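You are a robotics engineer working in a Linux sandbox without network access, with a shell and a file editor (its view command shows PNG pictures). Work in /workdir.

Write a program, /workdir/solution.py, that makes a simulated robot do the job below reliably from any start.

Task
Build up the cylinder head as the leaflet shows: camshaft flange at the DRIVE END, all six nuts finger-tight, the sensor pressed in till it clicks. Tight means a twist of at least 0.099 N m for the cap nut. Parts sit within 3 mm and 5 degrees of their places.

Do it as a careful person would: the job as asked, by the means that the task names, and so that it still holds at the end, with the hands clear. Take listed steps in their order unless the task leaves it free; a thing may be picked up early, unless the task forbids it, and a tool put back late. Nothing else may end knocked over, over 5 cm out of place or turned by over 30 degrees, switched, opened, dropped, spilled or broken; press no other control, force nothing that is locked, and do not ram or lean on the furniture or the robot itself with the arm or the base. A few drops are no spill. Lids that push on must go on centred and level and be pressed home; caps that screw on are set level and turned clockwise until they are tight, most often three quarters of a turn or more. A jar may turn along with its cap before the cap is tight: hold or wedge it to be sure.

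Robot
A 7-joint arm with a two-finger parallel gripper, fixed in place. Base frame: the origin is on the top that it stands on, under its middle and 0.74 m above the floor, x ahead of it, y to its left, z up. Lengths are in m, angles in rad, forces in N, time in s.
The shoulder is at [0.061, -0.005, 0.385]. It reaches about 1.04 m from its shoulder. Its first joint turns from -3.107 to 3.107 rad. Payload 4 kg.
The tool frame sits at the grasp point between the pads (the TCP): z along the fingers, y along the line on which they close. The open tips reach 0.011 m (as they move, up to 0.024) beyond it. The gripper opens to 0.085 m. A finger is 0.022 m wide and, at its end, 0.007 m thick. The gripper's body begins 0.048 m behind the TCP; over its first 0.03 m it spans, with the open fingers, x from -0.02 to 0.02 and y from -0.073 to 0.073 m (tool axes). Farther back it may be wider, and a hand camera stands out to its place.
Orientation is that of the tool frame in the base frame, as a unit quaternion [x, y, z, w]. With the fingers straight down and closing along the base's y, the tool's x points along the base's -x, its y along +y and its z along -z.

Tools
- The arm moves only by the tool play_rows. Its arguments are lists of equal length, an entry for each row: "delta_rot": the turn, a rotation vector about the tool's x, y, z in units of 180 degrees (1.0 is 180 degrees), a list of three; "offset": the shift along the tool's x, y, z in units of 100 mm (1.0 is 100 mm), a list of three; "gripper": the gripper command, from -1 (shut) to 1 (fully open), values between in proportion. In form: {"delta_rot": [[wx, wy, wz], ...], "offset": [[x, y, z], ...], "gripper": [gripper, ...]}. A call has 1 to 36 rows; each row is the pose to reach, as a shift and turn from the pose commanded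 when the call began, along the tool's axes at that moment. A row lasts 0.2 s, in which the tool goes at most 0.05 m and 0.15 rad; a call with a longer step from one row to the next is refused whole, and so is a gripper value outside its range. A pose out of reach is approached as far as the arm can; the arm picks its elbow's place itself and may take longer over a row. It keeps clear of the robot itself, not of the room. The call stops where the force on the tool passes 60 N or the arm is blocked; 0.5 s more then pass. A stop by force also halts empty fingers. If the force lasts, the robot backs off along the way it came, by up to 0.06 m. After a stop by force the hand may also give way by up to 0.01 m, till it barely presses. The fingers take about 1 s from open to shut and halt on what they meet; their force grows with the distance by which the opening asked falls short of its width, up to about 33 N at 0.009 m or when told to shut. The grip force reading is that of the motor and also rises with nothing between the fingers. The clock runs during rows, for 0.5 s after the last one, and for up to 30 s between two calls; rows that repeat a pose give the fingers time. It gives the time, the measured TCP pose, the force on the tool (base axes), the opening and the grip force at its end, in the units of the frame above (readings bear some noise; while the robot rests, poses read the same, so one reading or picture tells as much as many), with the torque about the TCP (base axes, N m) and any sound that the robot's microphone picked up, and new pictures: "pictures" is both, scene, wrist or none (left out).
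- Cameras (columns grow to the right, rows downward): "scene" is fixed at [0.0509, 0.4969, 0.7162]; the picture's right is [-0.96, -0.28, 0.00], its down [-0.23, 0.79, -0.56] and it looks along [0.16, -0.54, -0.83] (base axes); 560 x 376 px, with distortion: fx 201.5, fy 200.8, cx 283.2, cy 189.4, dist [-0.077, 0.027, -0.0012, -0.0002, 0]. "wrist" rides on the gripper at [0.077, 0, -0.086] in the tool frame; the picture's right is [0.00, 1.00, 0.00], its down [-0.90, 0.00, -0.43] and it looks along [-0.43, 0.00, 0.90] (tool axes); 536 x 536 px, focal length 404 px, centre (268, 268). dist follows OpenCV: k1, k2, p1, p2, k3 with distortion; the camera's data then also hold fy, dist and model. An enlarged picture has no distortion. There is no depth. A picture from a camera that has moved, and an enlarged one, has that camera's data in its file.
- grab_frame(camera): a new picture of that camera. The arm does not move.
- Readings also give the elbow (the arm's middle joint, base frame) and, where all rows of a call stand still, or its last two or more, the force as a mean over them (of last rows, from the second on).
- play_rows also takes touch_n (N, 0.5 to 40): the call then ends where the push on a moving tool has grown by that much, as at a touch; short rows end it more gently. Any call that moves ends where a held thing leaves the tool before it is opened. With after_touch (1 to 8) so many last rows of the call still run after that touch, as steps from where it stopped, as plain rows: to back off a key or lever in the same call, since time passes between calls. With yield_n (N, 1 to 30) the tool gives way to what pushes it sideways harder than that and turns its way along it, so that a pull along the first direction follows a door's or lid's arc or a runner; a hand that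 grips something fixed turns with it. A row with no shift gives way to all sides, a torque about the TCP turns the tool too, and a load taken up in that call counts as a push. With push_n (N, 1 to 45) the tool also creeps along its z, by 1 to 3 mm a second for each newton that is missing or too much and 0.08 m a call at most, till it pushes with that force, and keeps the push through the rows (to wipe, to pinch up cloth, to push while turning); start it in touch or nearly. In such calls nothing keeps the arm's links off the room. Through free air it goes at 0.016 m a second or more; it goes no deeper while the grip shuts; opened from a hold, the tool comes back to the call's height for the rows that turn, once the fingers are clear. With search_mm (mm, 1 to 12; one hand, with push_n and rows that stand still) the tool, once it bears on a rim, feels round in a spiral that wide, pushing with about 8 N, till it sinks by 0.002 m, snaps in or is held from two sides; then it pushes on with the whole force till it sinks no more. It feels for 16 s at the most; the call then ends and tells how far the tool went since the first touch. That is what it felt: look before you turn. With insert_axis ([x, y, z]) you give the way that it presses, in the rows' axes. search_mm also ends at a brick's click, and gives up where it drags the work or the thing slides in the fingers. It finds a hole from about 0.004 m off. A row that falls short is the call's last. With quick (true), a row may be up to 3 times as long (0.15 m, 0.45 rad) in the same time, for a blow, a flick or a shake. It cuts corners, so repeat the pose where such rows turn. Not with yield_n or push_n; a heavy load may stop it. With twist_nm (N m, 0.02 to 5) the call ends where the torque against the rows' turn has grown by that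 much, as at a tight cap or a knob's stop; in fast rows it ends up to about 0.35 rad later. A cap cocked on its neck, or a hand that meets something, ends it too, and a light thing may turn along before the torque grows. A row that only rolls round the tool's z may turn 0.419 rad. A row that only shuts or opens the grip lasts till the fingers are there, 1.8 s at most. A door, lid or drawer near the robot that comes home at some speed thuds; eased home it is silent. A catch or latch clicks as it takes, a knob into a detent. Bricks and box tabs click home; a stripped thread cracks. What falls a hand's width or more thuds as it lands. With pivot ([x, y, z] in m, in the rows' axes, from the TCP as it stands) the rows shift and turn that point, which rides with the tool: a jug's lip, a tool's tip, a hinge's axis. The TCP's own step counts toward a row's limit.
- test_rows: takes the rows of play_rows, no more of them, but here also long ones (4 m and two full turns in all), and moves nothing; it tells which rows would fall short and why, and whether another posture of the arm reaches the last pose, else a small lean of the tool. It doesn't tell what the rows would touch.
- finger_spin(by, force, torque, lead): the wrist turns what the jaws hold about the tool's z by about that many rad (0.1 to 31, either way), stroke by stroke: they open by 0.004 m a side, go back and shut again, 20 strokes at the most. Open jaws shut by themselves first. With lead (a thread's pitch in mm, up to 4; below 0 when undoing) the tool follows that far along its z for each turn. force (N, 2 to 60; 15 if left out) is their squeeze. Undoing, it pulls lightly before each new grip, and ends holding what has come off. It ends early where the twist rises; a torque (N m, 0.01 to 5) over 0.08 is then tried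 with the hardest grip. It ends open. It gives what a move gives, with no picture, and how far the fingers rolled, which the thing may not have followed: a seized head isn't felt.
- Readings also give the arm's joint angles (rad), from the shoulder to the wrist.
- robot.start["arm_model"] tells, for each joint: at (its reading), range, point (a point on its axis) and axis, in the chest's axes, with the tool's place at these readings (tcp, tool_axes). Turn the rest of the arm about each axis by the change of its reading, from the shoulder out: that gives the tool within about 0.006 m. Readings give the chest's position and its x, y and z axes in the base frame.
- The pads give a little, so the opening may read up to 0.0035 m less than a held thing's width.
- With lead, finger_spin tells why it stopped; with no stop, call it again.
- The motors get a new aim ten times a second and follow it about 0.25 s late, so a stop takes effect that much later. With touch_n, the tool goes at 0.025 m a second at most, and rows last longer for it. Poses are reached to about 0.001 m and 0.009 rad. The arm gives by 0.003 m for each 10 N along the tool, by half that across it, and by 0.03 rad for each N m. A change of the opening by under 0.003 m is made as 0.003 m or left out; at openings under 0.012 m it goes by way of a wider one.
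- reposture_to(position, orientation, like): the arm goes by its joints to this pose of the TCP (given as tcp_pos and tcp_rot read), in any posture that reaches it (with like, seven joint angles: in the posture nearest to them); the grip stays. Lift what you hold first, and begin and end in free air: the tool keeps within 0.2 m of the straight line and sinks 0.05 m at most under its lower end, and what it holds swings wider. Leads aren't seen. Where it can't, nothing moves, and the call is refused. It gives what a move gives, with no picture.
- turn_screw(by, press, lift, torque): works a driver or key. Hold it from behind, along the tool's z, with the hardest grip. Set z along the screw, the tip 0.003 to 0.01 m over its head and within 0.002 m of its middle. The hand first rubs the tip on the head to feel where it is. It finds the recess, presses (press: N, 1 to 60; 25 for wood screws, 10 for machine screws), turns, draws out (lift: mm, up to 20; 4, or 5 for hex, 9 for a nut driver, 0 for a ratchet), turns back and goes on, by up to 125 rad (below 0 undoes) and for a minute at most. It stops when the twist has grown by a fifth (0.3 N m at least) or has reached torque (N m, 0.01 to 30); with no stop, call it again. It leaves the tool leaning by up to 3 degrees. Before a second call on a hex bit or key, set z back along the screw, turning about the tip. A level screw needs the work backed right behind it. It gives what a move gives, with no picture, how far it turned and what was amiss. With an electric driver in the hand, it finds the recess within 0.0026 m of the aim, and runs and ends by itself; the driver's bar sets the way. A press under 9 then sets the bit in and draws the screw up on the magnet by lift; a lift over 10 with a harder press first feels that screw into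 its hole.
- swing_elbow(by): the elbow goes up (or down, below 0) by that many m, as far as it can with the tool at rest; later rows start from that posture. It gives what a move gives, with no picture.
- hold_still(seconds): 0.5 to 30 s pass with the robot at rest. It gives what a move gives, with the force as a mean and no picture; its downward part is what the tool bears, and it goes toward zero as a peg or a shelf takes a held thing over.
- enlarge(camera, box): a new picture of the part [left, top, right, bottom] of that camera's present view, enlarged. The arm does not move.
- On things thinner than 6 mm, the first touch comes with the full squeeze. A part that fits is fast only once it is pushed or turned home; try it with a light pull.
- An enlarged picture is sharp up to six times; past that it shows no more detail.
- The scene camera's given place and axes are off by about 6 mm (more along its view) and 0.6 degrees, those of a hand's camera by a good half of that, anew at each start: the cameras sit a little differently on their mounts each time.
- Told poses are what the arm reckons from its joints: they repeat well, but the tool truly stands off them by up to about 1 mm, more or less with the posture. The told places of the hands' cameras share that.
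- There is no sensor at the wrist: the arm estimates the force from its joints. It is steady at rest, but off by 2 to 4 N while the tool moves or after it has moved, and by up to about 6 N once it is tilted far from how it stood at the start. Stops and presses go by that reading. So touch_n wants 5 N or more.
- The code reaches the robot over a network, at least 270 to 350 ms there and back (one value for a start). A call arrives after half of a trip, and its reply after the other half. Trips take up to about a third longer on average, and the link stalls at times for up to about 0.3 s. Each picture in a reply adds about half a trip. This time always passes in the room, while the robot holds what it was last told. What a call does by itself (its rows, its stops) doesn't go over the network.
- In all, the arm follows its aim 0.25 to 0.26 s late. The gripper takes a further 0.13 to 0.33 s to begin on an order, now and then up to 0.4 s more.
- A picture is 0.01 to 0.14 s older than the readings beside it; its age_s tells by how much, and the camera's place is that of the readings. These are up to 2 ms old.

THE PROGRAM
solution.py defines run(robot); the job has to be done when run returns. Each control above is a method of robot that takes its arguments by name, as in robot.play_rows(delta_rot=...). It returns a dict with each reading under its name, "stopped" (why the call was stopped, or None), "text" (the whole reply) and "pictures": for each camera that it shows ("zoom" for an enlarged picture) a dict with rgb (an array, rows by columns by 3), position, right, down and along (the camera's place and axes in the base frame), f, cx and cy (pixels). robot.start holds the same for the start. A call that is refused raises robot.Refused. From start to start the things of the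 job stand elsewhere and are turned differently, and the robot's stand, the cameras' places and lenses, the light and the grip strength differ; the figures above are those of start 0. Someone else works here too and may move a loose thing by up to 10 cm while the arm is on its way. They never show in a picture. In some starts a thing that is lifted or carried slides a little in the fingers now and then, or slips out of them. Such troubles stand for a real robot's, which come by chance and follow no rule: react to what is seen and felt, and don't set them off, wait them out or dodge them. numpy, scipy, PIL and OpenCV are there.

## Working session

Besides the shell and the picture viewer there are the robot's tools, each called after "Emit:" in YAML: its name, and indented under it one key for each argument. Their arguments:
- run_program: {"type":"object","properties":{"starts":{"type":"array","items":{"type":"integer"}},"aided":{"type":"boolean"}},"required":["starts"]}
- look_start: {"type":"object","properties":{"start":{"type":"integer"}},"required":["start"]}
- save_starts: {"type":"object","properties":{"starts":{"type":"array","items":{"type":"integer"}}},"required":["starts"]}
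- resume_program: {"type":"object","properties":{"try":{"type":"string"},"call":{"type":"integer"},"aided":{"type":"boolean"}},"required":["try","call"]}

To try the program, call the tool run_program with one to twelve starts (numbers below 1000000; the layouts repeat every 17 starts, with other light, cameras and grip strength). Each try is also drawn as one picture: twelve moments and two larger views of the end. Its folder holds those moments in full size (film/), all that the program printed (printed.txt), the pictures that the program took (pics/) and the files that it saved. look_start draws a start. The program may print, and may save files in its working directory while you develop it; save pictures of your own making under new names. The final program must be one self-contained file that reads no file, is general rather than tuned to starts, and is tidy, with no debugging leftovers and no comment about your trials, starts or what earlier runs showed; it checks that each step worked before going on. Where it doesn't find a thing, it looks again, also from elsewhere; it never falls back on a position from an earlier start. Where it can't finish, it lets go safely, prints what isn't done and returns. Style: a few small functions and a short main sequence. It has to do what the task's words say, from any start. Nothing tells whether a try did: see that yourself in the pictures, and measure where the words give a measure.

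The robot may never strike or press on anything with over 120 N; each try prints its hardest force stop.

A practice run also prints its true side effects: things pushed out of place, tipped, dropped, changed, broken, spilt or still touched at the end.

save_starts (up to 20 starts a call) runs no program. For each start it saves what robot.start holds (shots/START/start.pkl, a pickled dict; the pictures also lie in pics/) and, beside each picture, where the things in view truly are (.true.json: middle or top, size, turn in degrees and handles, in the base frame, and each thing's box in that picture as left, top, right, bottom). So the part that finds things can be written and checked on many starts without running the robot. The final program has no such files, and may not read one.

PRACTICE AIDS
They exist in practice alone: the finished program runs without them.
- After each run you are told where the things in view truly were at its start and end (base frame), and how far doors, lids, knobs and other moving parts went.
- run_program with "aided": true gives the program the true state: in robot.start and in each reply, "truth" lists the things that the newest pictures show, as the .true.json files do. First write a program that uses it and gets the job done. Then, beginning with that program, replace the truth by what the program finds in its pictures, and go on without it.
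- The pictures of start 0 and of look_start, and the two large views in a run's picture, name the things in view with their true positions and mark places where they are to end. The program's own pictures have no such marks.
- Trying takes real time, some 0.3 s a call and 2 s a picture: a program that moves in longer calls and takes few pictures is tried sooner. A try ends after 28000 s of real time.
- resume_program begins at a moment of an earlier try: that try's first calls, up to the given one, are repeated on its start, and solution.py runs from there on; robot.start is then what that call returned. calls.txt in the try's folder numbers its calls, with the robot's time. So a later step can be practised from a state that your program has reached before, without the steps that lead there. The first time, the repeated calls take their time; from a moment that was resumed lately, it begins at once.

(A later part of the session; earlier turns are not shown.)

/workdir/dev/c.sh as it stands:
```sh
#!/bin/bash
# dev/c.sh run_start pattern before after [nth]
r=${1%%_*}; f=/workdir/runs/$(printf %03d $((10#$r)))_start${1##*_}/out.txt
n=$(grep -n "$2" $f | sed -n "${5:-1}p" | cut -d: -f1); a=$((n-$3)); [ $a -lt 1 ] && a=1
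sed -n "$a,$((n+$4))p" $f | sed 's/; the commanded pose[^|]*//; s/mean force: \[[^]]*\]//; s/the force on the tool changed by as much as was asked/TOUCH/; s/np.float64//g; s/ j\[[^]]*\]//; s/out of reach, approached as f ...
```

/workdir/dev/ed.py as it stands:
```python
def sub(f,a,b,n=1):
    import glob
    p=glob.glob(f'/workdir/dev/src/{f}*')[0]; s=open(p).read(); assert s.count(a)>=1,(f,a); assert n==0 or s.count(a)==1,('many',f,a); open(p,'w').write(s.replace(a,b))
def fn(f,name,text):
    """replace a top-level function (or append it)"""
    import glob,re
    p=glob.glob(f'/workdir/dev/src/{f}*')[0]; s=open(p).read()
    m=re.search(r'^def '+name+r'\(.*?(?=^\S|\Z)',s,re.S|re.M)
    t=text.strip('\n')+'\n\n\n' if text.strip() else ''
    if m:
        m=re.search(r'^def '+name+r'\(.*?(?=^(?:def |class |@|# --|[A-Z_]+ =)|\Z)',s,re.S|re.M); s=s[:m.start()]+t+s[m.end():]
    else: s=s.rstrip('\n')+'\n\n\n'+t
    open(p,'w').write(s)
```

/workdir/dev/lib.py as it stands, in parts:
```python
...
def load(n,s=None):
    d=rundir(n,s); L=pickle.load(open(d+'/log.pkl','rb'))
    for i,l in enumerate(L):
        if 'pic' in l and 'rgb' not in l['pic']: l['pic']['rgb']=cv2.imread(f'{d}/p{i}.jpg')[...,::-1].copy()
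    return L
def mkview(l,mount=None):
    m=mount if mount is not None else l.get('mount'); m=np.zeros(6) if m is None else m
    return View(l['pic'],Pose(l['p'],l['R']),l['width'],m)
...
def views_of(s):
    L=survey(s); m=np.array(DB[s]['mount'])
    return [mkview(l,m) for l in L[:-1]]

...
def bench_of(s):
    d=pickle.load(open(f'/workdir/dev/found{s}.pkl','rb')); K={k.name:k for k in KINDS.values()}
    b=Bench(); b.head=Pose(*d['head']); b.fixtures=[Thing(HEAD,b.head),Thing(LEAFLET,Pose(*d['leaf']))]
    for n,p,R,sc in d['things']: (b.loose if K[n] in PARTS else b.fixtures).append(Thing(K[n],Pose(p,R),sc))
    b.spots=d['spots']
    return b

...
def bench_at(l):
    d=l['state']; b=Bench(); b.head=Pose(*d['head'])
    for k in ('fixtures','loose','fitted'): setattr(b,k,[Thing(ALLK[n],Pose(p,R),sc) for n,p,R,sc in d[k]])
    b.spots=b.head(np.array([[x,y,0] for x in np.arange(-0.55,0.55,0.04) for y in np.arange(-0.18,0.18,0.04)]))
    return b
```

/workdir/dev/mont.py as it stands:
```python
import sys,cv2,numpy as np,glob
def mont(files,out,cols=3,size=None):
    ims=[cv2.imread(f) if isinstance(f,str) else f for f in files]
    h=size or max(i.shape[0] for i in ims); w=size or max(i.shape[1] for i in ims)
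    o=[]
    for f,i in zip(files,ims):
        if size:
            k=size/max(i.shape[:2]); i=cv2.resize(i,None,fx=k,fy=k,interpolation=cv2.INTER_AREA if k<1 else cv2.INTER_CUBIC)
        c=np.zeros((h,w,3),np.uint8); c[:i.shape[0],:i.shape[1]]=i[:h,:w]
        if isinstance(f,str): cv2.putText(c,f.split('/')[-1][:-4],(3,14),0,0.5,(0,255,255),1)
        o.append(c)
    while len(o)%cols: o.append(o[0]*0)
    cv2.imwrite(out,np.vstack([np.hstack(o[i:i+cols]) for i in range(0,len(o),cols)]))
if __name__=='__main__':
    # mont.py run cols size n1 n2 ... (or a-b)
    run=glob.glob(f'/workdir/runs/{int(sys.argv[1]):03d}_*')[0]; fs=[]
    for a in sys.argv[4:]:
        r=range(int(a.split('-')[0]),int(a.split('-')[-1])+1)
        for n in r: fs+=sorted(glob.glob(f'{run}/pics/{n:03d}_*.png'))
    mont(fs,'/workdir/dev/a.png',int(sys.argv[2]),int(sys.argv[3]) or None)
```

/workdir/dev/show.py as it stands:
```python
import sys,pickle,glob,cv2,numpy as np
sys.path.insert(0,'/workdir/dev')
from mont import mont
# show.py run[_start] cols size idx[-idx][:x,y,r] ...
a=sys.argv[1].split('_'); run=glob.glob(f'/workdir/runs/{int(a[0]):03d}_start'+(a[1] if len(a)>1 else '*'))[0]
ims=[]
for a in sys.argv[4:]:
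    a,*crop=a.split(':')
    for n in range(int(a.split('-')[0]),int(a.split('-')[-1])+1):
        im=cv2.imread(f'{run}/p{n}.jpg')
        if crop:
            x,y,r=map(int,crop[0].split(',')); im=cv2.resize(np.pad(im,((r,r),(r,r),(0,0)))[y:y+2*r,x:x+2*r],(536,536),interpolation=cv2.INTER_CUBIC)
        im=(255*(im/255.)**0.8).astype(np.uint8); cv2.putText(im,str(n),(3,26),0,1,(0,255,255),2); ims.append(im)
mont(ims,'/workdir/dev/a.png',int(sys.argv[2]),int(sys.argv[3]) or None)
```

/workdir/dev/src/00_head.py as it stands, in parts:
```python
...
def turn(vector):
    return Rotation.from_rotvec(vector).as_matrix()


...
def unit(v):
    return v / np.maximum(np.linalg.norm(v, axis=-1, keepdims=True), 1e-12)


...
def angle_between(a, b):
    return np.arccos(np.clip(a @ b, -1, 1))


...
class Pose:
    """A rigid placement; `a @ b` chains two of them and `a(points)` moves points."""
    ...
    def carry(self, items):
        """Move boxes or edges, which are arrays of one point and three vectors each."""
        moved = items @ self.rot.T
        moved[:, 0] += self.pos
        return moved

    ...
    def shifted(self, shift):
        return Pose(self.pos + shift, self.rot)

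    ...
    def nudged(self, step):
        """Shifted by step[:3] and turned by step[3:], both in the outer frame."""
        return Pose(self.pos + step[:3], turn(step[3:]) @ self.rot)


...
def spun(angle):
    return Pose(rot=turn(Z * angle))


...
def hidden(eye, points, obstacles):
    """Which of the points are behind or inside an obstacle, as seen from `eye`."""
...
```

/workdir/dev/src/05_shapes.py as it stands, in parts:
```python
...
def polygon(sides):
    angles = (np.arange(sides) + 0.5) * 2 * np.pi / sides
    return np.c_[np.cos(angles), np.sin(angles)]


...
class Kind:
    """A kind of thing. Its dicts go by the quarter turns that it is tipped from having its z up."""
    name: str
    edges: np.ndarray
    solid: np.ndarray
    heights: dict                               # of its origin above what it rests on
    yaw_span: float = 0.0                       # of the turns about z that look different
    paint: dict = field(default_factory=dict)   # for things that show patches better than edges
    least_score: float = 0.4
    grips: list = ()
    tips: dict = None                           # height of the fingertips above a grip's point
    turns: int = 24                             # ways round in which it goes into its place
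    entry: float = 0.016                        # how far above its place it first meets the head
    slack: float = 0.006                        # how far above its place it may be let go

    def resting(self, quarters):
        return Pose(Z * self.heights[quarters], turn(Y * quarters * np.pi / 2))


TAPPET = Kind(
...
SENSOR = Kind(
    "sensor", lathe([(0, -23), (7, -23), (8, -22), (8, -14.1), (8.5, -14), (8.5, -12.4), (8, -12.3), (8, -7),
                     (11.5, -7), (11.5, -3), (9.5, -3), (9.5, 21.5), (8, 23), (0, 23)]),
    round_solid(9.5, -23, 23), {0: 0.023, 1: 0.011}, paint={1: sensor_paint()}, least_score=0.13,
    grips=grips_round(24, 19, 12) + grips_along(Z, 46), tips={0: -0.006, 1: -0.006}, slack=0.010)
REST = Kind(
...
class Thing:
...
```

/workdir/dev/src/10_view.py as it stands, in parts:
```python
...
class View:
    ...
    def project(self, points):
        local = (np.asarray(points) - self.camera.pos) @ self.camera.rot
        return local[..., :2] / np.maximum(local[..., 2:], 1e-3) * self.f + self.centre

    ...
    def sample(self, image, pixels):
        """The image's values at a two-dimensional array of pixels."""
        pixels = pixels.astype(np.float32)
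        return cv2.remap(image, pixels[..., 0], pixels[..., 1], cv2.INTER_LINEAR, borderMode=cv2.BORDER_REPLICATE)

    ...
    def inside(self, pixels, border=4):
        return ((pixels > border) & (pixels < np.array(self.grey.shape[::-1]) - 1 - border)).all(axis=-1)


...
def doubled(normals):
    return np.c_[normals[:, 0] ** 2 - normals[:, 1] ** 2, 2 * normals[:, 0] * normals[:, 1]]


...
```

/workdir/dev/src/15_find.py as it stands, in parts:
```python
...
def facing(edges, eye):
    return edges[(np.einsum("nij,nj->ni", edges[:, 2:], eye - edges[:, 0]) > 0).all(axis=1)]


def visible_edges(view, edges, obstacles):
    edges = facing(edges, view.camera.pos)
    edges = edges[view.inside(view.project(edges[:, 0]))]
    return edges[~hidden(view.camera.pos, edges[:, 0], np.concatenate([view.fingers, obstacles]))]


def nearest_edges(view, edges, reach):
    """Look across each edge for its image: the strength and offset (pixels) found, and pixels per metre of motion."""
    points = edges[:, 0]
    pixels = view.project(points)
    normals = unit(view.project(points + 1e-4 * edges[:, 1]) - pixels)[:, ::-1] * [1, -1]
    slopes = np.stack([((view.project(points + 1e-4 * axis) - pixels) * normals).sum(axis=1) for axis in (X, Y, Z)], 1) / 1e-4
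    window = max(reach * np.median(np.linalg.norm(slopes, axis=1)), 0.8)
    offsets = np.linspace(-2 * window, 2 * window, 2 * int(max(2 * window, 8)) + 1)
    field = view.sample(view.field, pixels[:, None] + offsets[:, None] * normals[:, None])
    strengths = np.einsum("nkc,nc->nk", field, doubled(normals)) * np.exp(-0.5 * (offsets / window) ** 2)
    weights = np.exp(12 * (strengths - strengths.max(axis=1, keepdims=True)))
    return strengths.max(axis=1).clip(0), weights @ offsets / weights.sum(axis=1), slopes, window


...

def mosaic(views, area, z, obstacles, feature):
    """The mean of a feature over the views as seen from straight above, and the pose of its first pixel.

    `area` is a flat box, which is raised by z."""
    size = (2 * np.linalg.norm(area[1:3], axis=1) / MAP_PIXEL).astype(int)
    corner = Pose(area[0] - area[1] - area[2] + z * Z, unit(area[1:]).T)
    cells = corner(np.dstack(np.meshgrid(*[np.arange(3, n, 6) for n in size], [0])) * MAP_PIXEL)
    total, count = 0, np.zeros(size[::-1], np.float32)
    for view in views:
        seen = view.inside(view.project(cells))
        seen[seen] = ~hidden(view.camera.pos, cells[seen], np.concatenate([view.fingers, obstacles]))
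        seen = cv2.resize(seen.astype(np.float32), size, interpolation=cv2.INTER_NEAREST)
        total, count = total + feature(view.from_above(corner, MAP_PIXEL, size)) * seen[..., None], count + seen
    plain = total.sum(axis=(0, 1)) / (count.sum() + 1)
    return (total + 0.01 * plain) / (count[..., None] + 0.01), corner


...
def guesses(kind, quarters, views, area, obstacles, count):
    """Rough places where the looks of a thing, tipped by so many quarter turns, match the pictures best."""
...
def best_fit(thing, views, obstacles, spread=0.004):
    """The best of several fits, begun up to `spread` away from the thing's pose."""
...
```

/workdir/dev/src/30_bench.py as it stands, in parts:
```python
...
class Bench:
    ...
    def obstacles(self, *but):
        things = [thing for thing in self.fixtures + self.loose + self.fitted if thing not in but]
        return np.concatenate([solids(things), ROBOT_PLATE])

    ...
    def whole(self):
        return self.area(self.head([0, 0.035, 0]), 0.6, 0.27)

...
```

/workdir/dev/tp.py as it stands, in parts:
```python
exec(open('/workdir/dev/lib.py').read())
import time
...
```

```bash
cd /workdir; export OMP_NUM_THREADS=1 OPENBLAS_NUM_THREADS=1; cp -r dev/src dev/src_027; cat > /tmp/e.py <<'E'
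exec(open('/workdir/dev/ed.py').read())
sub('05','''    slack: float = 0.006                        # how far above its place it may be let go

    def resting(self, quarters):
        return Pose(Z * self.heights[quarters], turn(Y * quarters * np.pi / 2))
''','''    slack: float = 0.006                        # how far above its place it may be let go
    slant: float = 0.0                          # how far its z dips when it lies on its side

    def resting(self, quarters):
        return Pose(Z * self.heights[quarters], turn(Y * (quarters * np.pi / 2 + self.slant * (quarters == 1))))
''')
sub('05','tips={0: -0.006, 1: -0.006}, slack=0.010)','tips={0: -0.006, 1: -0.006}, slack=0.010, slant=0.082)')
sub('15','''def nearest_edges(view, edges, reach):
    """Look across each edge for its image: the strength and offset (pixels) found, and pixels per metre of motion."""
    points = edges[:, 0]
    pixels = view.project(points)
    normals = unit(view.project(points + 1e-4 * edges[:, 1]) - pixels)[:, ::-1] * [1, -1]
''','''def edge_normals(view, edges):
    return unit(view.project(edges[:, 0] + 1e-4 * edges[:, 1]) - view.project(edges[:, 0]))[:, ::-1] * [1, -1]


def nearest_edges(view, edges, reach):
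    """Look across each edge for its image: the strength and offset (pixels) found, and pixels per metre of motion."""
    points = edges[:, 0]
    pixels, normals = view.project(points), edge_normals(view, edges)
''')
sub('15','def mosaic(views','''def swept(thing, views, obstacles, count=3):
    """Of all level turns and small level shifts of a thing, those that lay most of its edges on edges in the pictures."""
    shifts = np.array(list(itertools.product(*[np.arange(-8, 9) * 0.0015] * 2, [0])))
    views = [view for view in views if view.inside(view.project(thing.pose.pos))]
    fields = [cv2.GaussianBlur(view.field, (0, 0), 0.0005 * view.f / np.linalg.norm(view.camera.pos - thing.pose.pos))
              for view in views]
    found = []
    for yaw in np.arange(48) * np.pi / 24:
        pose, sums, seen = thing.pose.nudged(np.r_[0, 0, 0, Z * yaw]), np.zeros(len(shifts)), 10
        for view, field in zip(views, fields):
            edges = visible_edges(view, pose.carry(thing.kind.edges), obstacles)
            if len(edges):
                samples = view.sample(field, view.project(edges[:, :1] + shifts))
                sums, seen = sums + np.einsum("nkc,nc->k", samples, doubled(edge_normals(view, edges))), seen + len(edges)
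        found.append(Thing(thing.kind, pose.shifted(shifts[sums.argmax()]), sums.max() / seen))
    return sorted(found, key=lambda other: -other.score)[:count]


def mosaic(views''')
E
python3 /tmp/e.py; cat > /tmp/sw.py <<'E'
exec(open('/workdir/dev/lib.py').read())
import time
cv2.setNumThreads(1)
def crop(v,t,txt,sz=150):
    p=v.project(t.pose.pos); d=np.linalg.norm(v.camera.pos-t.pose.pos)
    k=sz/(0.075*v.f/d); M=np.array([[k,0,sz/2-k*p[0]],[0,k,sz/2-k*p[1]]])
    im=cv2.warpAffine((255*(v.rgb[...,::-1]/255.)**0.6).astype(np.uint8),M,(sz,sz),flags=cv2.INTER_CUBIC)
    e=facing(t.pose.carry(t.kind.edges),v.camera.pos)
    for q in v.project(e[::2,0]): cv2.circle(im,tuple((k*(q-p)+sz/2).round().astype(int).tolist()),0,(0,0,255),-1)
    cv2.putText(im,txt,(2,12),0,0.42,(0,255,255),1); return im
def nearest(V,t,ob):
    c=[v for v in V if v.inside(v.project(t.pose.pos),15) and not hidden(v.camera.pos,t.pose.pos[None]+0.005*Z,np.concatenate([v.fingers,ob]))[0]]
    return max(c,key=lambda v:unit(v.camera.pos-t.pose.pos)[2]) if c else V[0]
def cases():
    for s in range(17):
        if s!=13: yield f'{s}',views_of(s),bench_of(s)
    for s in (0,1,2,3,5,7,12,16):
        L=load(27,s); n=[i for i,l in enumerate(L) if 'look_at' in l['tag']][0]
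        yield f'27_{s}',[mkview(l,L[n]['mount']) for l in L[:n]],bench_at(L[n])
if __name__=='__main__':
  ims=[]
  for name,V,b in cases():
    old=[t for t in b.loose if t.kind is SENSOR][0]; ob=b.obstacles(old); t0=time.time()
    G=guesses(SENSOR,1,V,b.whole(),ob,3); t1=time.time(); out=[]
    for g in G:
        S=swept(g,V,ob); F=[best_fit(x,V,ob,0) for x in S]; f=max(F,key=lambda t:t.score); out.append((f,g,S))
    f,g,S=max(out,key=lambda x:x[0].score+0.15*x[1].score)
    print(name,'old',round(old.score,2),'|',' '.join(f'g{g.score:.2f} s{S[0].score:.2f} f{f.score:.2f} d{np.linalg.norm(f.pose.pos-old.pose.pos)*1000:.0f} |' for f,g,S in out),f'z{f.pose.pos[2]*1000:.1f} tilt{np.degrees(angle_between(f.pose.rot[:,2],Z)):.0f} {t1-t0:.0f}+{time.time()-t1:.0f}s',flush=True)
    ims.append(crop(nearest(V,f,ob),f,f'{name} {f.score:.2f}'))
  cv2.imwrite('/workdir/dev/a.png',np.vstack([np.hstack(ims[i:i+8]) for i in (0,8,16)]))
E
python3 /tmp/sw.py
```

```text
0 old 0.26 | g1.69 s0.13 f0.26 d0 | g1.28 s0.12 f0.23 d30 | g1.07 s0.11 f0.21 d34 | z10.8 tilt95 3+8s
1 old 0.24 | g1.79 s0.15 f0.30 d1 | g1.24 s0.08 f0.21 d16 | g0.89 s0.17 f0.36 d77 | z12.7 tilt99 3+8s
2 old 0.16 | g1.28 s0.10 f0.18 d19 | g0.92 s0.08 f0.17 d21 | g0.90 s0.15 f0.28 d157 | z11.9 tilt90 3+8s
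3 old 0.18 | g1.25 s0.11 f0.28 d9 | g1.15 s0.11 f0.24 d19 | g0.97 s0.07 f0.17 d19 | z13.7 tilt94 4+6s
4 old 0.25 | g1.48 s0.13 f0.25 d0 | g0.94 s0.11 f0.23 d15 | g0.92 s0.09 f0.19 d23 | z10.9 tilt94 4+9s
5 old 0.17 | g1.45 s0.12 f0.23 d14 | g1.39 s0.09 f0.20 d23 | g1.00 s0.11 f0.23 d44 | z13.2 tilt90 3+12s
6 old 0.24 | g1.40 s0.13 f0.30 d3 | g1.21 s0.12 f0.24 d19 | g0.77 s0.17 f0.41 d148 | z13.2 tilt90 3+8s
7 old 0.17 | g1.50 s0.10 f0.25 d14 | g1.29 s0.09 f0.22 d7 | g1.27 s0.08 f0.19 d13 | z12.2 tilt90 3+10s
8 old 0.23 | g1.22 s0.14 f0.32 d2 | g0.92 s0.14 f0.32 d2 | g0.85 s0.10 f0.23 d17 | z10.1 tilt94 3+7s
9 old 0.21 | g1.60 s0.12 f0.24 d3 | g1.29 s0.09 f0.23 d21 | g0.79 s0.14 f0.36 d76 | z11.8 tilt90 3+10s
10 old 0.17 | g1.32 s0.11 f0.23 d11 | g1.12 s0.07 f0.15 d546 | g1.11 s0.08 f0.19 d20 | z12.7 tilt96 4+9s
11 old 0.27 | g1.73 s0.17 f0.27 d15 | g1.53 s0.10 f0.22 d17 | g1.29 s0.11 f0.22 d37 | z11.0 tilt94 4+7s
12 old 0.24 | g1.31 s0.17 f0.31 d12 | g1.14 s0.15 f0.37 d19 | g0.73 s0.17 f0.35 d117 | z10.4 tilt98 3+8s
14 old 0.16 | g1.24 s0.10 f0.21 d13 | g1.21 s0.08 f0.21 d11 | g1.06 s0.06 f0.18 d16 | z11.8 tilt95 3+6s
15 old 0.25 | g1.56 s0.12 f0.25 d1 | g0.98 s0.10 f0.20 d31 | g0.95 s0.13 f0.21 d36 | z10.7 tilt94 3+8s
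16 old 0.24 | g1.35 s0.12 f0.26 d14 | g1.28 s0.11 f0.22 d12 | g1.21 s0.12 f0.30 d23 | z12.9 tilt100 3+11s
27_0 old 0.28 | g1.54 s0.13 f0.28 d0 | g1.21 s0.14 f0.23 d30 | g0.96 s0.14 f0.23 d34 | z10.2 tilt95 3+9s
27_1 old 0.27 | g1.66 s0.13 f0.28 d1 | g1.24 s0.08 f0.19 d9 | g0.82 s0.16 f0.35 d76 | z12.8 tilt99 3+9s
27_2 old 0.16 | g1.06 s0.12 f0.24 d16 | g0.91 s0.15 f0.27 d158 | g0.83 s0.14 f0.29 d257 | z12.6 tilt96 3+8s
27_3 old 0.18 | g1.30 s0.13 f0.29 d7 | g1.19 s0.11 f0.29 d7 | g1.03 s0.08 f0.18 d30 | z13.7 tilt95 3+6s
27_5 old 0.17 | g1.43 s0.13 f0.23 d14 | g1.36 s0.10 f0.20 d23 | g0.99 s0.13 f0.24 d45 | z13.0 tilt94 3+13s
27_7 old 0.16 | g1.45 s0.11 f0.24 d7 | g1.32 s0.08 f0.19 d14 | g1.21 s0.08 f0.20 d14 | z12.0 tilt90 3+10s
27_12 old 0.26 | g1.22 s0.20 f0.32 d23 | g1.08 s0.15 f0.39 d22 | g0.69 s0.18 f0.29 d404 | z10.5 tilt99 3+8s
27_16 old 0.21 | g1.32 s0.13 f0.25 d16 | g1.32 s0.11 f0.26 d18 | g1.26 s0.11 f0.30 d17 | z13.1 tilt99 3+10s
```

View /workdir/dev/a.png

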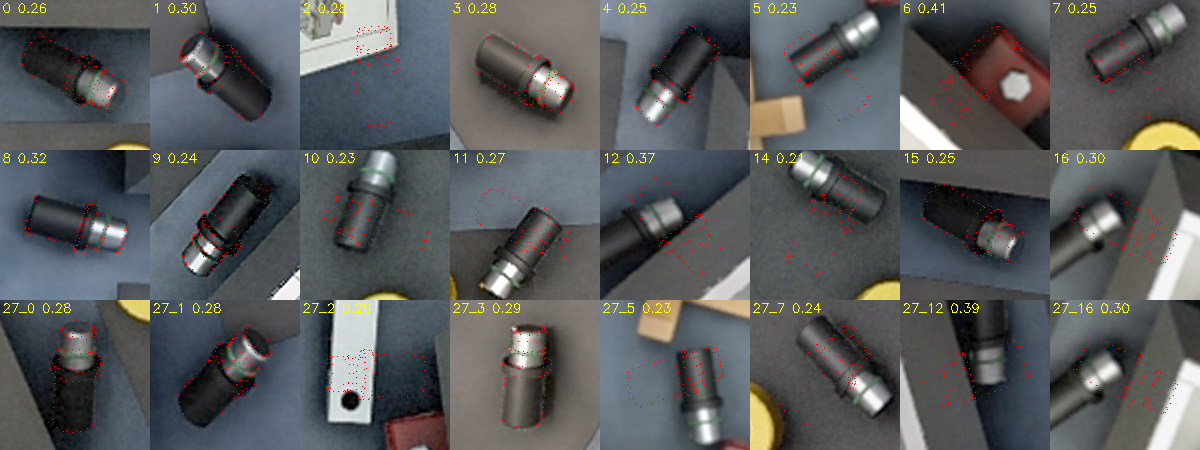

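```bash
cd /workdir; export OMP_NUM_THREADS=1 OPENBLAS_NUM_THREADS=1; cat > /tmp/sw2.py <<'E'
__name__='x'
exec(open('/tmp/sw.py').read())
def band(radius,*zs):
    return np.array([[np.r_[radius*c,z]/1000,Z,np.r_[c,0],np.r_[c,0]] for c in polygon(24) for z in zs])
def shades(rgb):
    red,green,blue=cv2.GaussianBlur(rgb.astype(np.float32),(0,0),0.7).transpose(2,0,1)
    return np.dstack([np.log(((red+green+blue)/3).clip(0,200)+10),(2*green-red-blue)/(red+green+blue+40),(red-blue)/(red+blue+20)])
B=[band(8.5,-13.2),band(8,-17,-9.5),band(8,-21,-19,-17,-10,-8.5),band(11.5,-6,-4),band(9.5,0,4,8,12,16,20)]
shifts=np.array(list(itertools.product(*[np.arange(-6,7)*0.0015]*2,[0])))
def terms(thing,views,obstacles):
    views=[v for v in views if v.inside(v.project(thing.pose.pos))]
    fields=[cv2.GaussianBlur(v.field,(0,0),0.0005*v.f/np.linalg.norm(v.camera.pos-thing.pose.pos)) for v in views]
    T=[shades(v.rgb) for v in views]; tip=thing.pose([0,0,-0.013]); poses=[]; out=[]
    sil=thing.kind.edges[np.abs(thing.kind.edges[:,1,2])>0.5]
    for yaw in np.arange(48)*np.pi/24:
        pose=Pose(tip)@spun(yaw)@Pose(-tip)@thing.pose; poses.append(pose); R=np.zeros((7,len(shifts))); n=np.zeros(7)+1e-9
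        for v,f,t in zip(views,fields,T):
            for k,E in enumerate((thing.kind.edges,sil)):
                e=visible_edges(v,pose.carry(E),obstacles)
                if len(e): R[k]+=np.einsum('nkc,nc->k',v.sample(f,v.project(e[:,:1]+shifts)),doubled(edge_normals(v,e))); n[k]+=len(e)
            for k,(b,c) in enumerate(zip(B,(1,1,0,0,0))):
                e=visible_edges(v,pose.carry(b),obstacles)
                if len(e): R[k+2]+=v.sample(t,v.project(e[:,:1]+shifts))[...,c].sum(axis=0); n[k+2]+=len(e)
        out.append(R/n[:,None])
    return poses,np.array(out)
D=[]
for name,V,b in cases():
    old=[t for t in b.loose if t.kind is SENSOR][0]; ob=b.obstacles(old)
    G=guesses(SENSOR,1,V,b.whole(),ob,3)
    ob=ob[np.linalg.norm(ob[:,0]-old.pose.pos,axis=1)<0.35]
    R=[terms(g,V,ob) for g in G]
    D.append((name,[([(p.pos,p.rot) for p in P],r.astype(np.float32),g.score) for (P,r),g in zip(R,G)])); print(name,end=' ',flush=True)
pickle.dump(D,open('/tmp/terms.pkl','wb'))
E
time python3 /tmp/sw2.py
```

```text
0 1 2 3 4 5 6 7 8 9 10 11 12 14 15 16 27_0 27_1 27_2 27_3 27_5 27_7 27_12 27_16 
real	7m19.134s
user	7m17.272s
sys	0m0.380s
```

```bash
cd /workdir; export OMP_NUM_THREADS=1 OPENBLAS_NUM_THREADS=1; cat > /tmp/sw3.py <<'E'
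__name__='x'
exec(open('/tmp/sw.py').read())
shifts=np.array(list(itertools.product(*[np.arange(-6,7)*0.0015]*2,[0])))
D=dict(pickle.load(open('/tmp/terms.pkl','rb')))
W=np.array(eval(sys.argv[1]))
ims=[]
for name,V,b in cases():
    old=[t for t in b.loose if t.kind is SENSOR][0]; ob=b.obstacles(old); out=[]
    for P,r,g in D[name]:
        S=np.einsum('ykn,k->yn',r,W); y,n=np.unravel_index(S.argmax(),S.shape)
        far=S.max(axis=1)[np.abs((np.arange(48)-y+24)%48-24)>2].max()
        out.append((S.max(),Thing(SENSOR,Pose(*P[y]).shifted(shifts[n])),r[y,:,n],far))
    sc,t,r,far=max(out,key=lambda x:x[0]); f=best_fit(t,V,ob,0)
    print(name,' '.join(f'{o[0]:.2f}(d{np.linalg.norm(o[1].pose.pos-t.pose.pos)*1000:.0f})' for o in out),f'far {far:.2f}',f'e{r[0]:.2f} s{r[1]:.2f} g{r[2]-r[3]:.3f} fl{r[4]-r[5]:.2f} b{r[4]-r[6]:.2f}',f'fit {f.score:.2f} z{f.pose.pos[2]*1000:.1f} d{np.linalg.norm(f.pose.pos-t.pose.pos)*1000:.1f}',flush=True)
    ims.append(crop(nearest(V,f,ob),f,f'{name} {f.score:.2f}'))
cv2.imwrite('/workdir/dev/a.png',np.vstack([np.hstack(ims[i:i+8]) for i in (0,8,16)]))
E
time python3 /tmp/sw3.py '[1,0.5,3,-3,0.2,-0.1,-0.1]'
```

```text
0 0.73(d0) 0.69(d0) 0.67(d1) far 0.44 e0.10 s0.26 g0.103 fl0.85 b1.06 fit 0.26 z10.7 d2.0
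1 0.75(d0) 0.74(d1) 0.62(d97) far 0.49 e0.14 s0.29 g0.105 fl0.81 b0.75 fit 0.31 z12.9 d1.6
2 0.50(d0) 0.54(d0) 0.32(d159) far 0.37 e0.07 s0.14 g0.087 fl0.64 b0.66 fit 0.18 z11.7 d0.9
3 0.63(d0) 0.61(d1) 0.60(d0) far 0.32 e0.10 s0.26 g0.082 fl0.78 b0.71 fit 0.27 z13.5 d1.1
4 0.70(d0) 0.70(d0) 0.64(d1) far 0.44 e0.11 s0.27 g0.092 fl0.84 b0.94 fit 0.25 z10.9 d1.6
5 0.57(d1) 0.59(d1) 0.62(d0) far 0.38 e0.09 s0.33 g0.075 fl0.68 b0.73 fit 0.24 z10.8 d2.0
6 0.61(d0) 0.63(d0) 0.49(d163) far 0.34 e0.12 s0.38 g0.062 fl0.67 b0.63 fit 0.30 z10.0 d3.1
7 0.55(d0) 0.55(d0) 0.52(d2) far 0.32 e0.07 s0.26 g0.066 fl0.72 b0.73 fit 0.22 z11.2 d1.5
8 0.68(d1) 0.69(d0) 0.67(d1) far 0.46 e0.14 s0.26 g0.091 fl0.75 b0.71 fit 0.32 z10.2 d2.3
9 0.64(d1) 0.68(d0) 0.46(d73) far 0.48 e0.12 s0.22 g0.093 fl0.83 b0.84 fit 0.24 z11.8 d0.9
10 0.52(d1) 0.17(d576) 0.53(d0) far 0.32 e0.08 s0.21 g0.068 fl0.75 b0.68 fit 0.24 z14.0 d1.5
11 0.66(d0) 0.59(d1) 0.60(d1) far 0.37 e0.13 s0.22 g0.093 fl0.75 b0.65 fit 0.28 z14.4 d2.1
12 0.59(d1) 0.59(d0) 0.46(d135) far 0.39 e0.10 s0.29 g0.071 fl0.73 b0.61 fit 0.29 z10.6 d2.5
14 0.56(d0) 0.54(d1) 0.55(d1) far 0.30 e0.09 s0.20 g0.081 fl0.68 b0.61 fit 0.22 z13.1 d0.7
15 0.74(d0) 0.73(d1) 0.73(d0) far 0.42 e0.12 s0.26 g0.096 fl0.89 b1.14 fit 0.25 z10.7 d1.8
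16 0.52(d1) 0.52(d0) 0.53(d0) far 0.37 e0.11 s0.24 g0.055 fl0.76 b0.63 fit 0.25 z10.8 d1.8
27_0 0.69(d0) 0.65(d1) 0.67(d1) far 0.44 e0.11 s0.29 g0.080 fl0.83 b1.10 fit 0.28 z10.2 d2.5
27_1 0.66(d0) 0.64(d1) 0.45(d106) far 0.48 e0.12 s0.23 g0.090 fl0.80 b0.69 fit 0.30 z13.1 d2.1
27_2 0.40(d0) 0.32(d157) 0.39(d246) far 0.26 e0.09 s0.17 g0.039 fl0.50 b0.59 fit 0.17 z12.1 d0.6
27_3 0.66(d0) 0.62(d1) 0.65(d1) far 0.33 e0.12 s0.30 g0.080 fl0.77 b0.71 fit 0.29 z13.4 d0.9
27_5 0.57(d1) 0.58(d1) 0.59(d0) far 0.37 e0.09 s0.35 g0.068 fl0.61 b0.71 fit 0.24 z10.7 d1.9
27_7 0.55(d0) 0.55(d0) 0.52(d0) far 0.29 e0.07 s0.23 g0.077 fl0.69 b0.70 fit 0.22 z11.0 d1.7
27_12 0.63(d0) 0.62(d1) 0.40(d415) far 0.41 e0.16 s0.35 g0.054 fl0.76 b0.67 fit 0.29 z11.0 d1.5
27_16 0.54(d1) 0.51(d1) 0.56(d0) far 0.39 e0.11 s0.27 g0.058 fl0.77 b0.65 fit 0.24 z11.1 d1.4
real	0m14.536s
user	0m14.205s
sys	0m0.292s
```

View /workdir/dev/a.png

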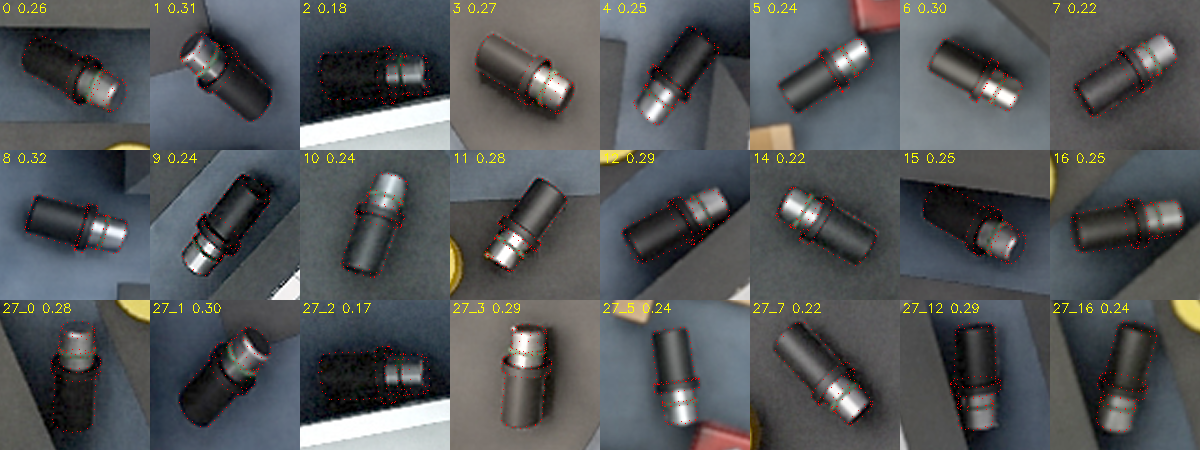

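```bash
cd /workdir; export OMP_NUM_THREADS=1 OPENBLAS_NUM_THREADS=1; ls dev/src; grep -c 'def swept' dev/src/15_find.py; W=170 dev/c.sh 27_7 'pic 78 look_at' 0 16; python3 dev/show.py 27_7 3 500 78-83
```

```text
00_head.py
05_shapes.py
10_view.py
15_find.py
20_arm.py
30_bench.py
40_plan.py
50_handle.py
55_finish.py
60_job.py
1
  [648] pic 78 look_at
 look sensor [(0.36)] [-0. -0. -0. -4.  1.  5.]
the sensor is not where it was; trying again
  [649] fit_part<run  n2 t1712 H[-344.1,-150.2,168.7] L0 F[0,0,0] w35.3 e7 
  [650] travel<view_from_above  n9 t1714 H[-263.6,-117.9,229.6] L26 F[1,2,1] w85.1 e-0 
  [651] pic 79 view_from_above
  [652] travel<view_from_above  n7 t1717 H[-412.1,-120.3,229.3] L26 F[-1,1,0] w85.1 e-0 
  [653] pic 80 view_from_above
  [654] travel<view_from_above  n5 t1720 H[-337.9,-178.1,228.6] L25 F[0,1,0] w85.1 e1 
  [655] pic 81 view_from_above
Traceback (most recent call last):
  File "solution.py", line 1572, in run
    try: _run(spy)
         ~~~~^^^^^
  File "solution.py", line 1521, in run
    fit_part(arm, bench, kind, bench.head @ seat)
Traceback (most recent call last):
  File "/workdir/dev/show.py", line 13, in <module>
    im=(255*(im/255.)**0.8).astype(np.uint8); cv2.putText(im,str(n),(3,26),0,1,(0,255,255),2); ims.append(im)
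             ~~^~~~~
TypeError: unsupported operand type(s) for /: 'NoneType' and 'float'
```

View /workdir/dev/a.png

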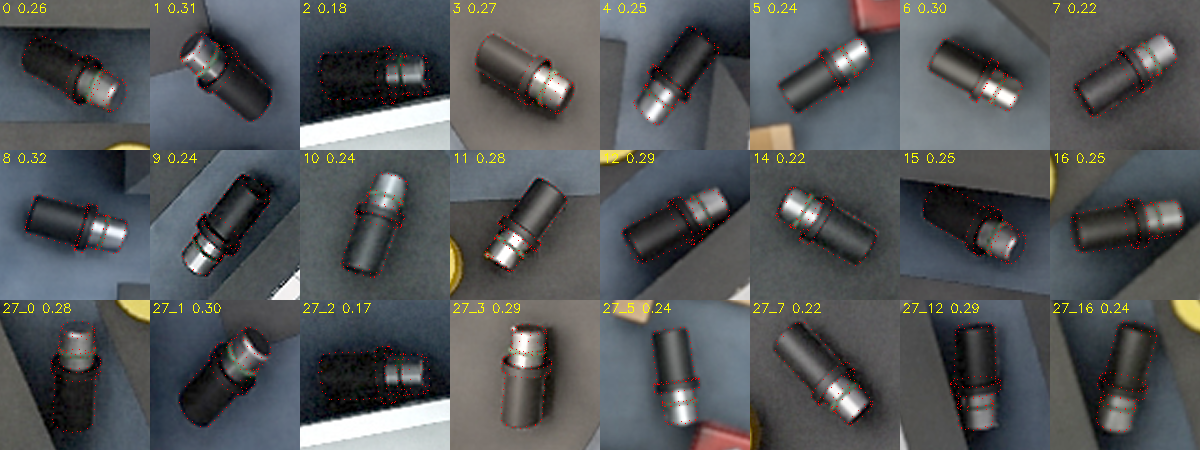

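```bash
cd /workdir; python3 dev/show.py 27_7 4 380 78-81
```

```text
(no output)
```

View /workdir/dev/a.png

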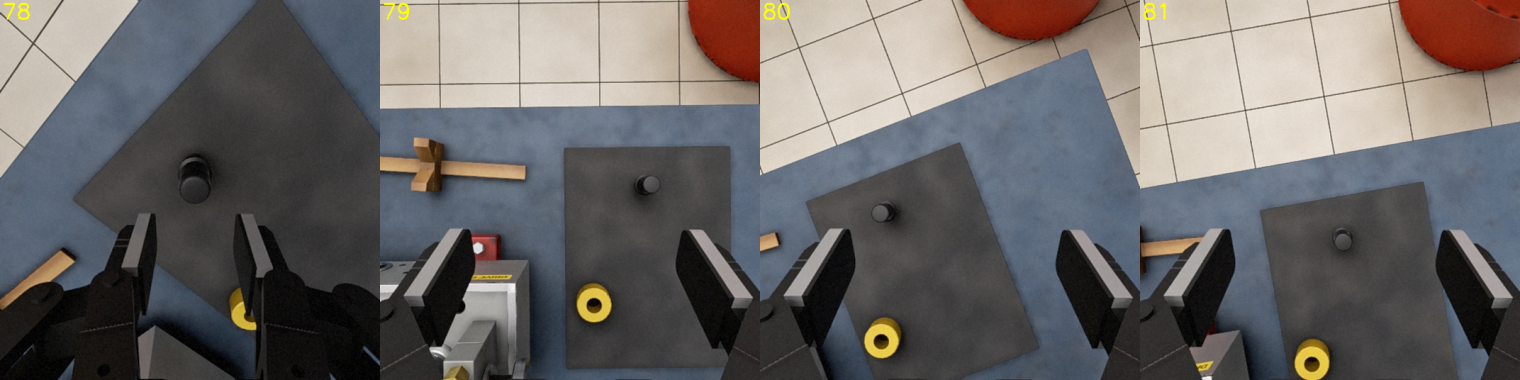

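```bash
cd /workdir; export OMP_NUM_THREADS=1 OPENBLAS_NUM_THREADS=1; cat > /tmp/sw4.py <<'E'
exec(open('/workdir/dev/lib.py').read())
shifts=np.array(list(itertools.product(*[np.arange(-6,7)*0.0015]*2,[0])))
D=dict(pickle.load(open('/tmp/terms.pkl','rb')))
W=np.array([1,0.5,3,-3,0.2,-0.1,-0.1])
F={'clip':lambda e,s,g,fl,b: e+0.5*s+3*g.clip(-1,0.07)+0.1*fl.clip(-1,0.6)+0.1*b.clip(-1,0.6),
   'sil':lambda e,s,g,fl,b: s+3*g.clip(-1,0.08)+0.2*np.minimum(fl,b).clip(-1,0.6),
   'geo':lambda e,s,g,fl,b: np.cbrt((e+0.5*s).clip(0)*(6*g).clip(0)*np.minimum(fl,b).clip(0,0.7)),
   'geos':lambda e,s,g,fl,b: np.cbrt(s.clip(0)*(6*g).clip(0)*b.clip(0,0.7)),
   'geoe':lambda e,s,g,fl,b: np.cbrt(2*e.clip(0)*(6*g).clip(0)*b.clip(0,0.7))}
for k,f in F.items():
    good,bad,err,far=[],[],[],[]
    for name,G in D.items():
        def top(fun):
            out=[]
            for P,r,g in G:
                S=fun(r); y,n=np.unravel_index(S.argmax(),S.shape); out.append((S.max(),Pose(*P[y]).shifted(shifts[n]),S.max(axis=1)[np.abs((np.arange(48)-y+24)%48-24)>2].max()))
            return out
        ref=max(top(lambda r:np.einsum('ykn,k->yn',r,W)),key=lambda x:x[0])[1]
        o=top(lambda r:f(r[:,0],r[:,1],r[:,2]-r[:,3],r[:,4]-r[:,5],r[:,4]-r[:,6]))
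        g=max([x for x in o if np.linalg.norm(x[1].pos-ref.pos)<0.03],key=lambda x:x[0]); good.append(g[0]); far.append(g[2]/g[0]); err.append(np.degrees(angle_between(g[1].rot[:,2],ref.rot[:,2])))
        bad+=[x[0] for x in o if np.linalg.norm(x[1].pos-ref.pos)>0.03]
    print(k,'good',np.sort(good)[[0,1,2,12,-1]].round(2),'bad',np.sort(bad)[::-1][:6].round(2),'yawerr',np.round(max(err)),'far',np.sort(far)[-3:].round(2))
E
python3 /tmp/sw4.py
```

```text
clip good [0.4  0.49 0.51 0.57 0.62] bad [0.46 0.45 0.45 0.43 0.4  0.37] yawerr 7.0 far [0.76 0.78 0.88]
sil good [0.41 0.51 0.53 0.64 0.69] bad [0.48 0.46 0.44 0.44 0.41 0.4 ] yawerr 11.0 far [0.78 0.8  0.89]
geo good [0.27 0.36 0.36 0.42 0.5 ] bad [0.34 0.31 0.3  0.3  0.27 0.24] yawerr 4.0 far [0.67 0.71 0.74]
geos good [0.31 0.37 0.39 0.44 0.5 ] bad [0.37 0.37 0.37 0.36 0.34 0.32] yawerr 7.0 far [0.75 0.77 0.83]
geoe good [0.29 0.35 0.35 0.41 0.49] bad [0.44 0.41 0.38 0.34 0.33 0.32] yawerr 4.0 far [0.69 0.71 0.86]
```

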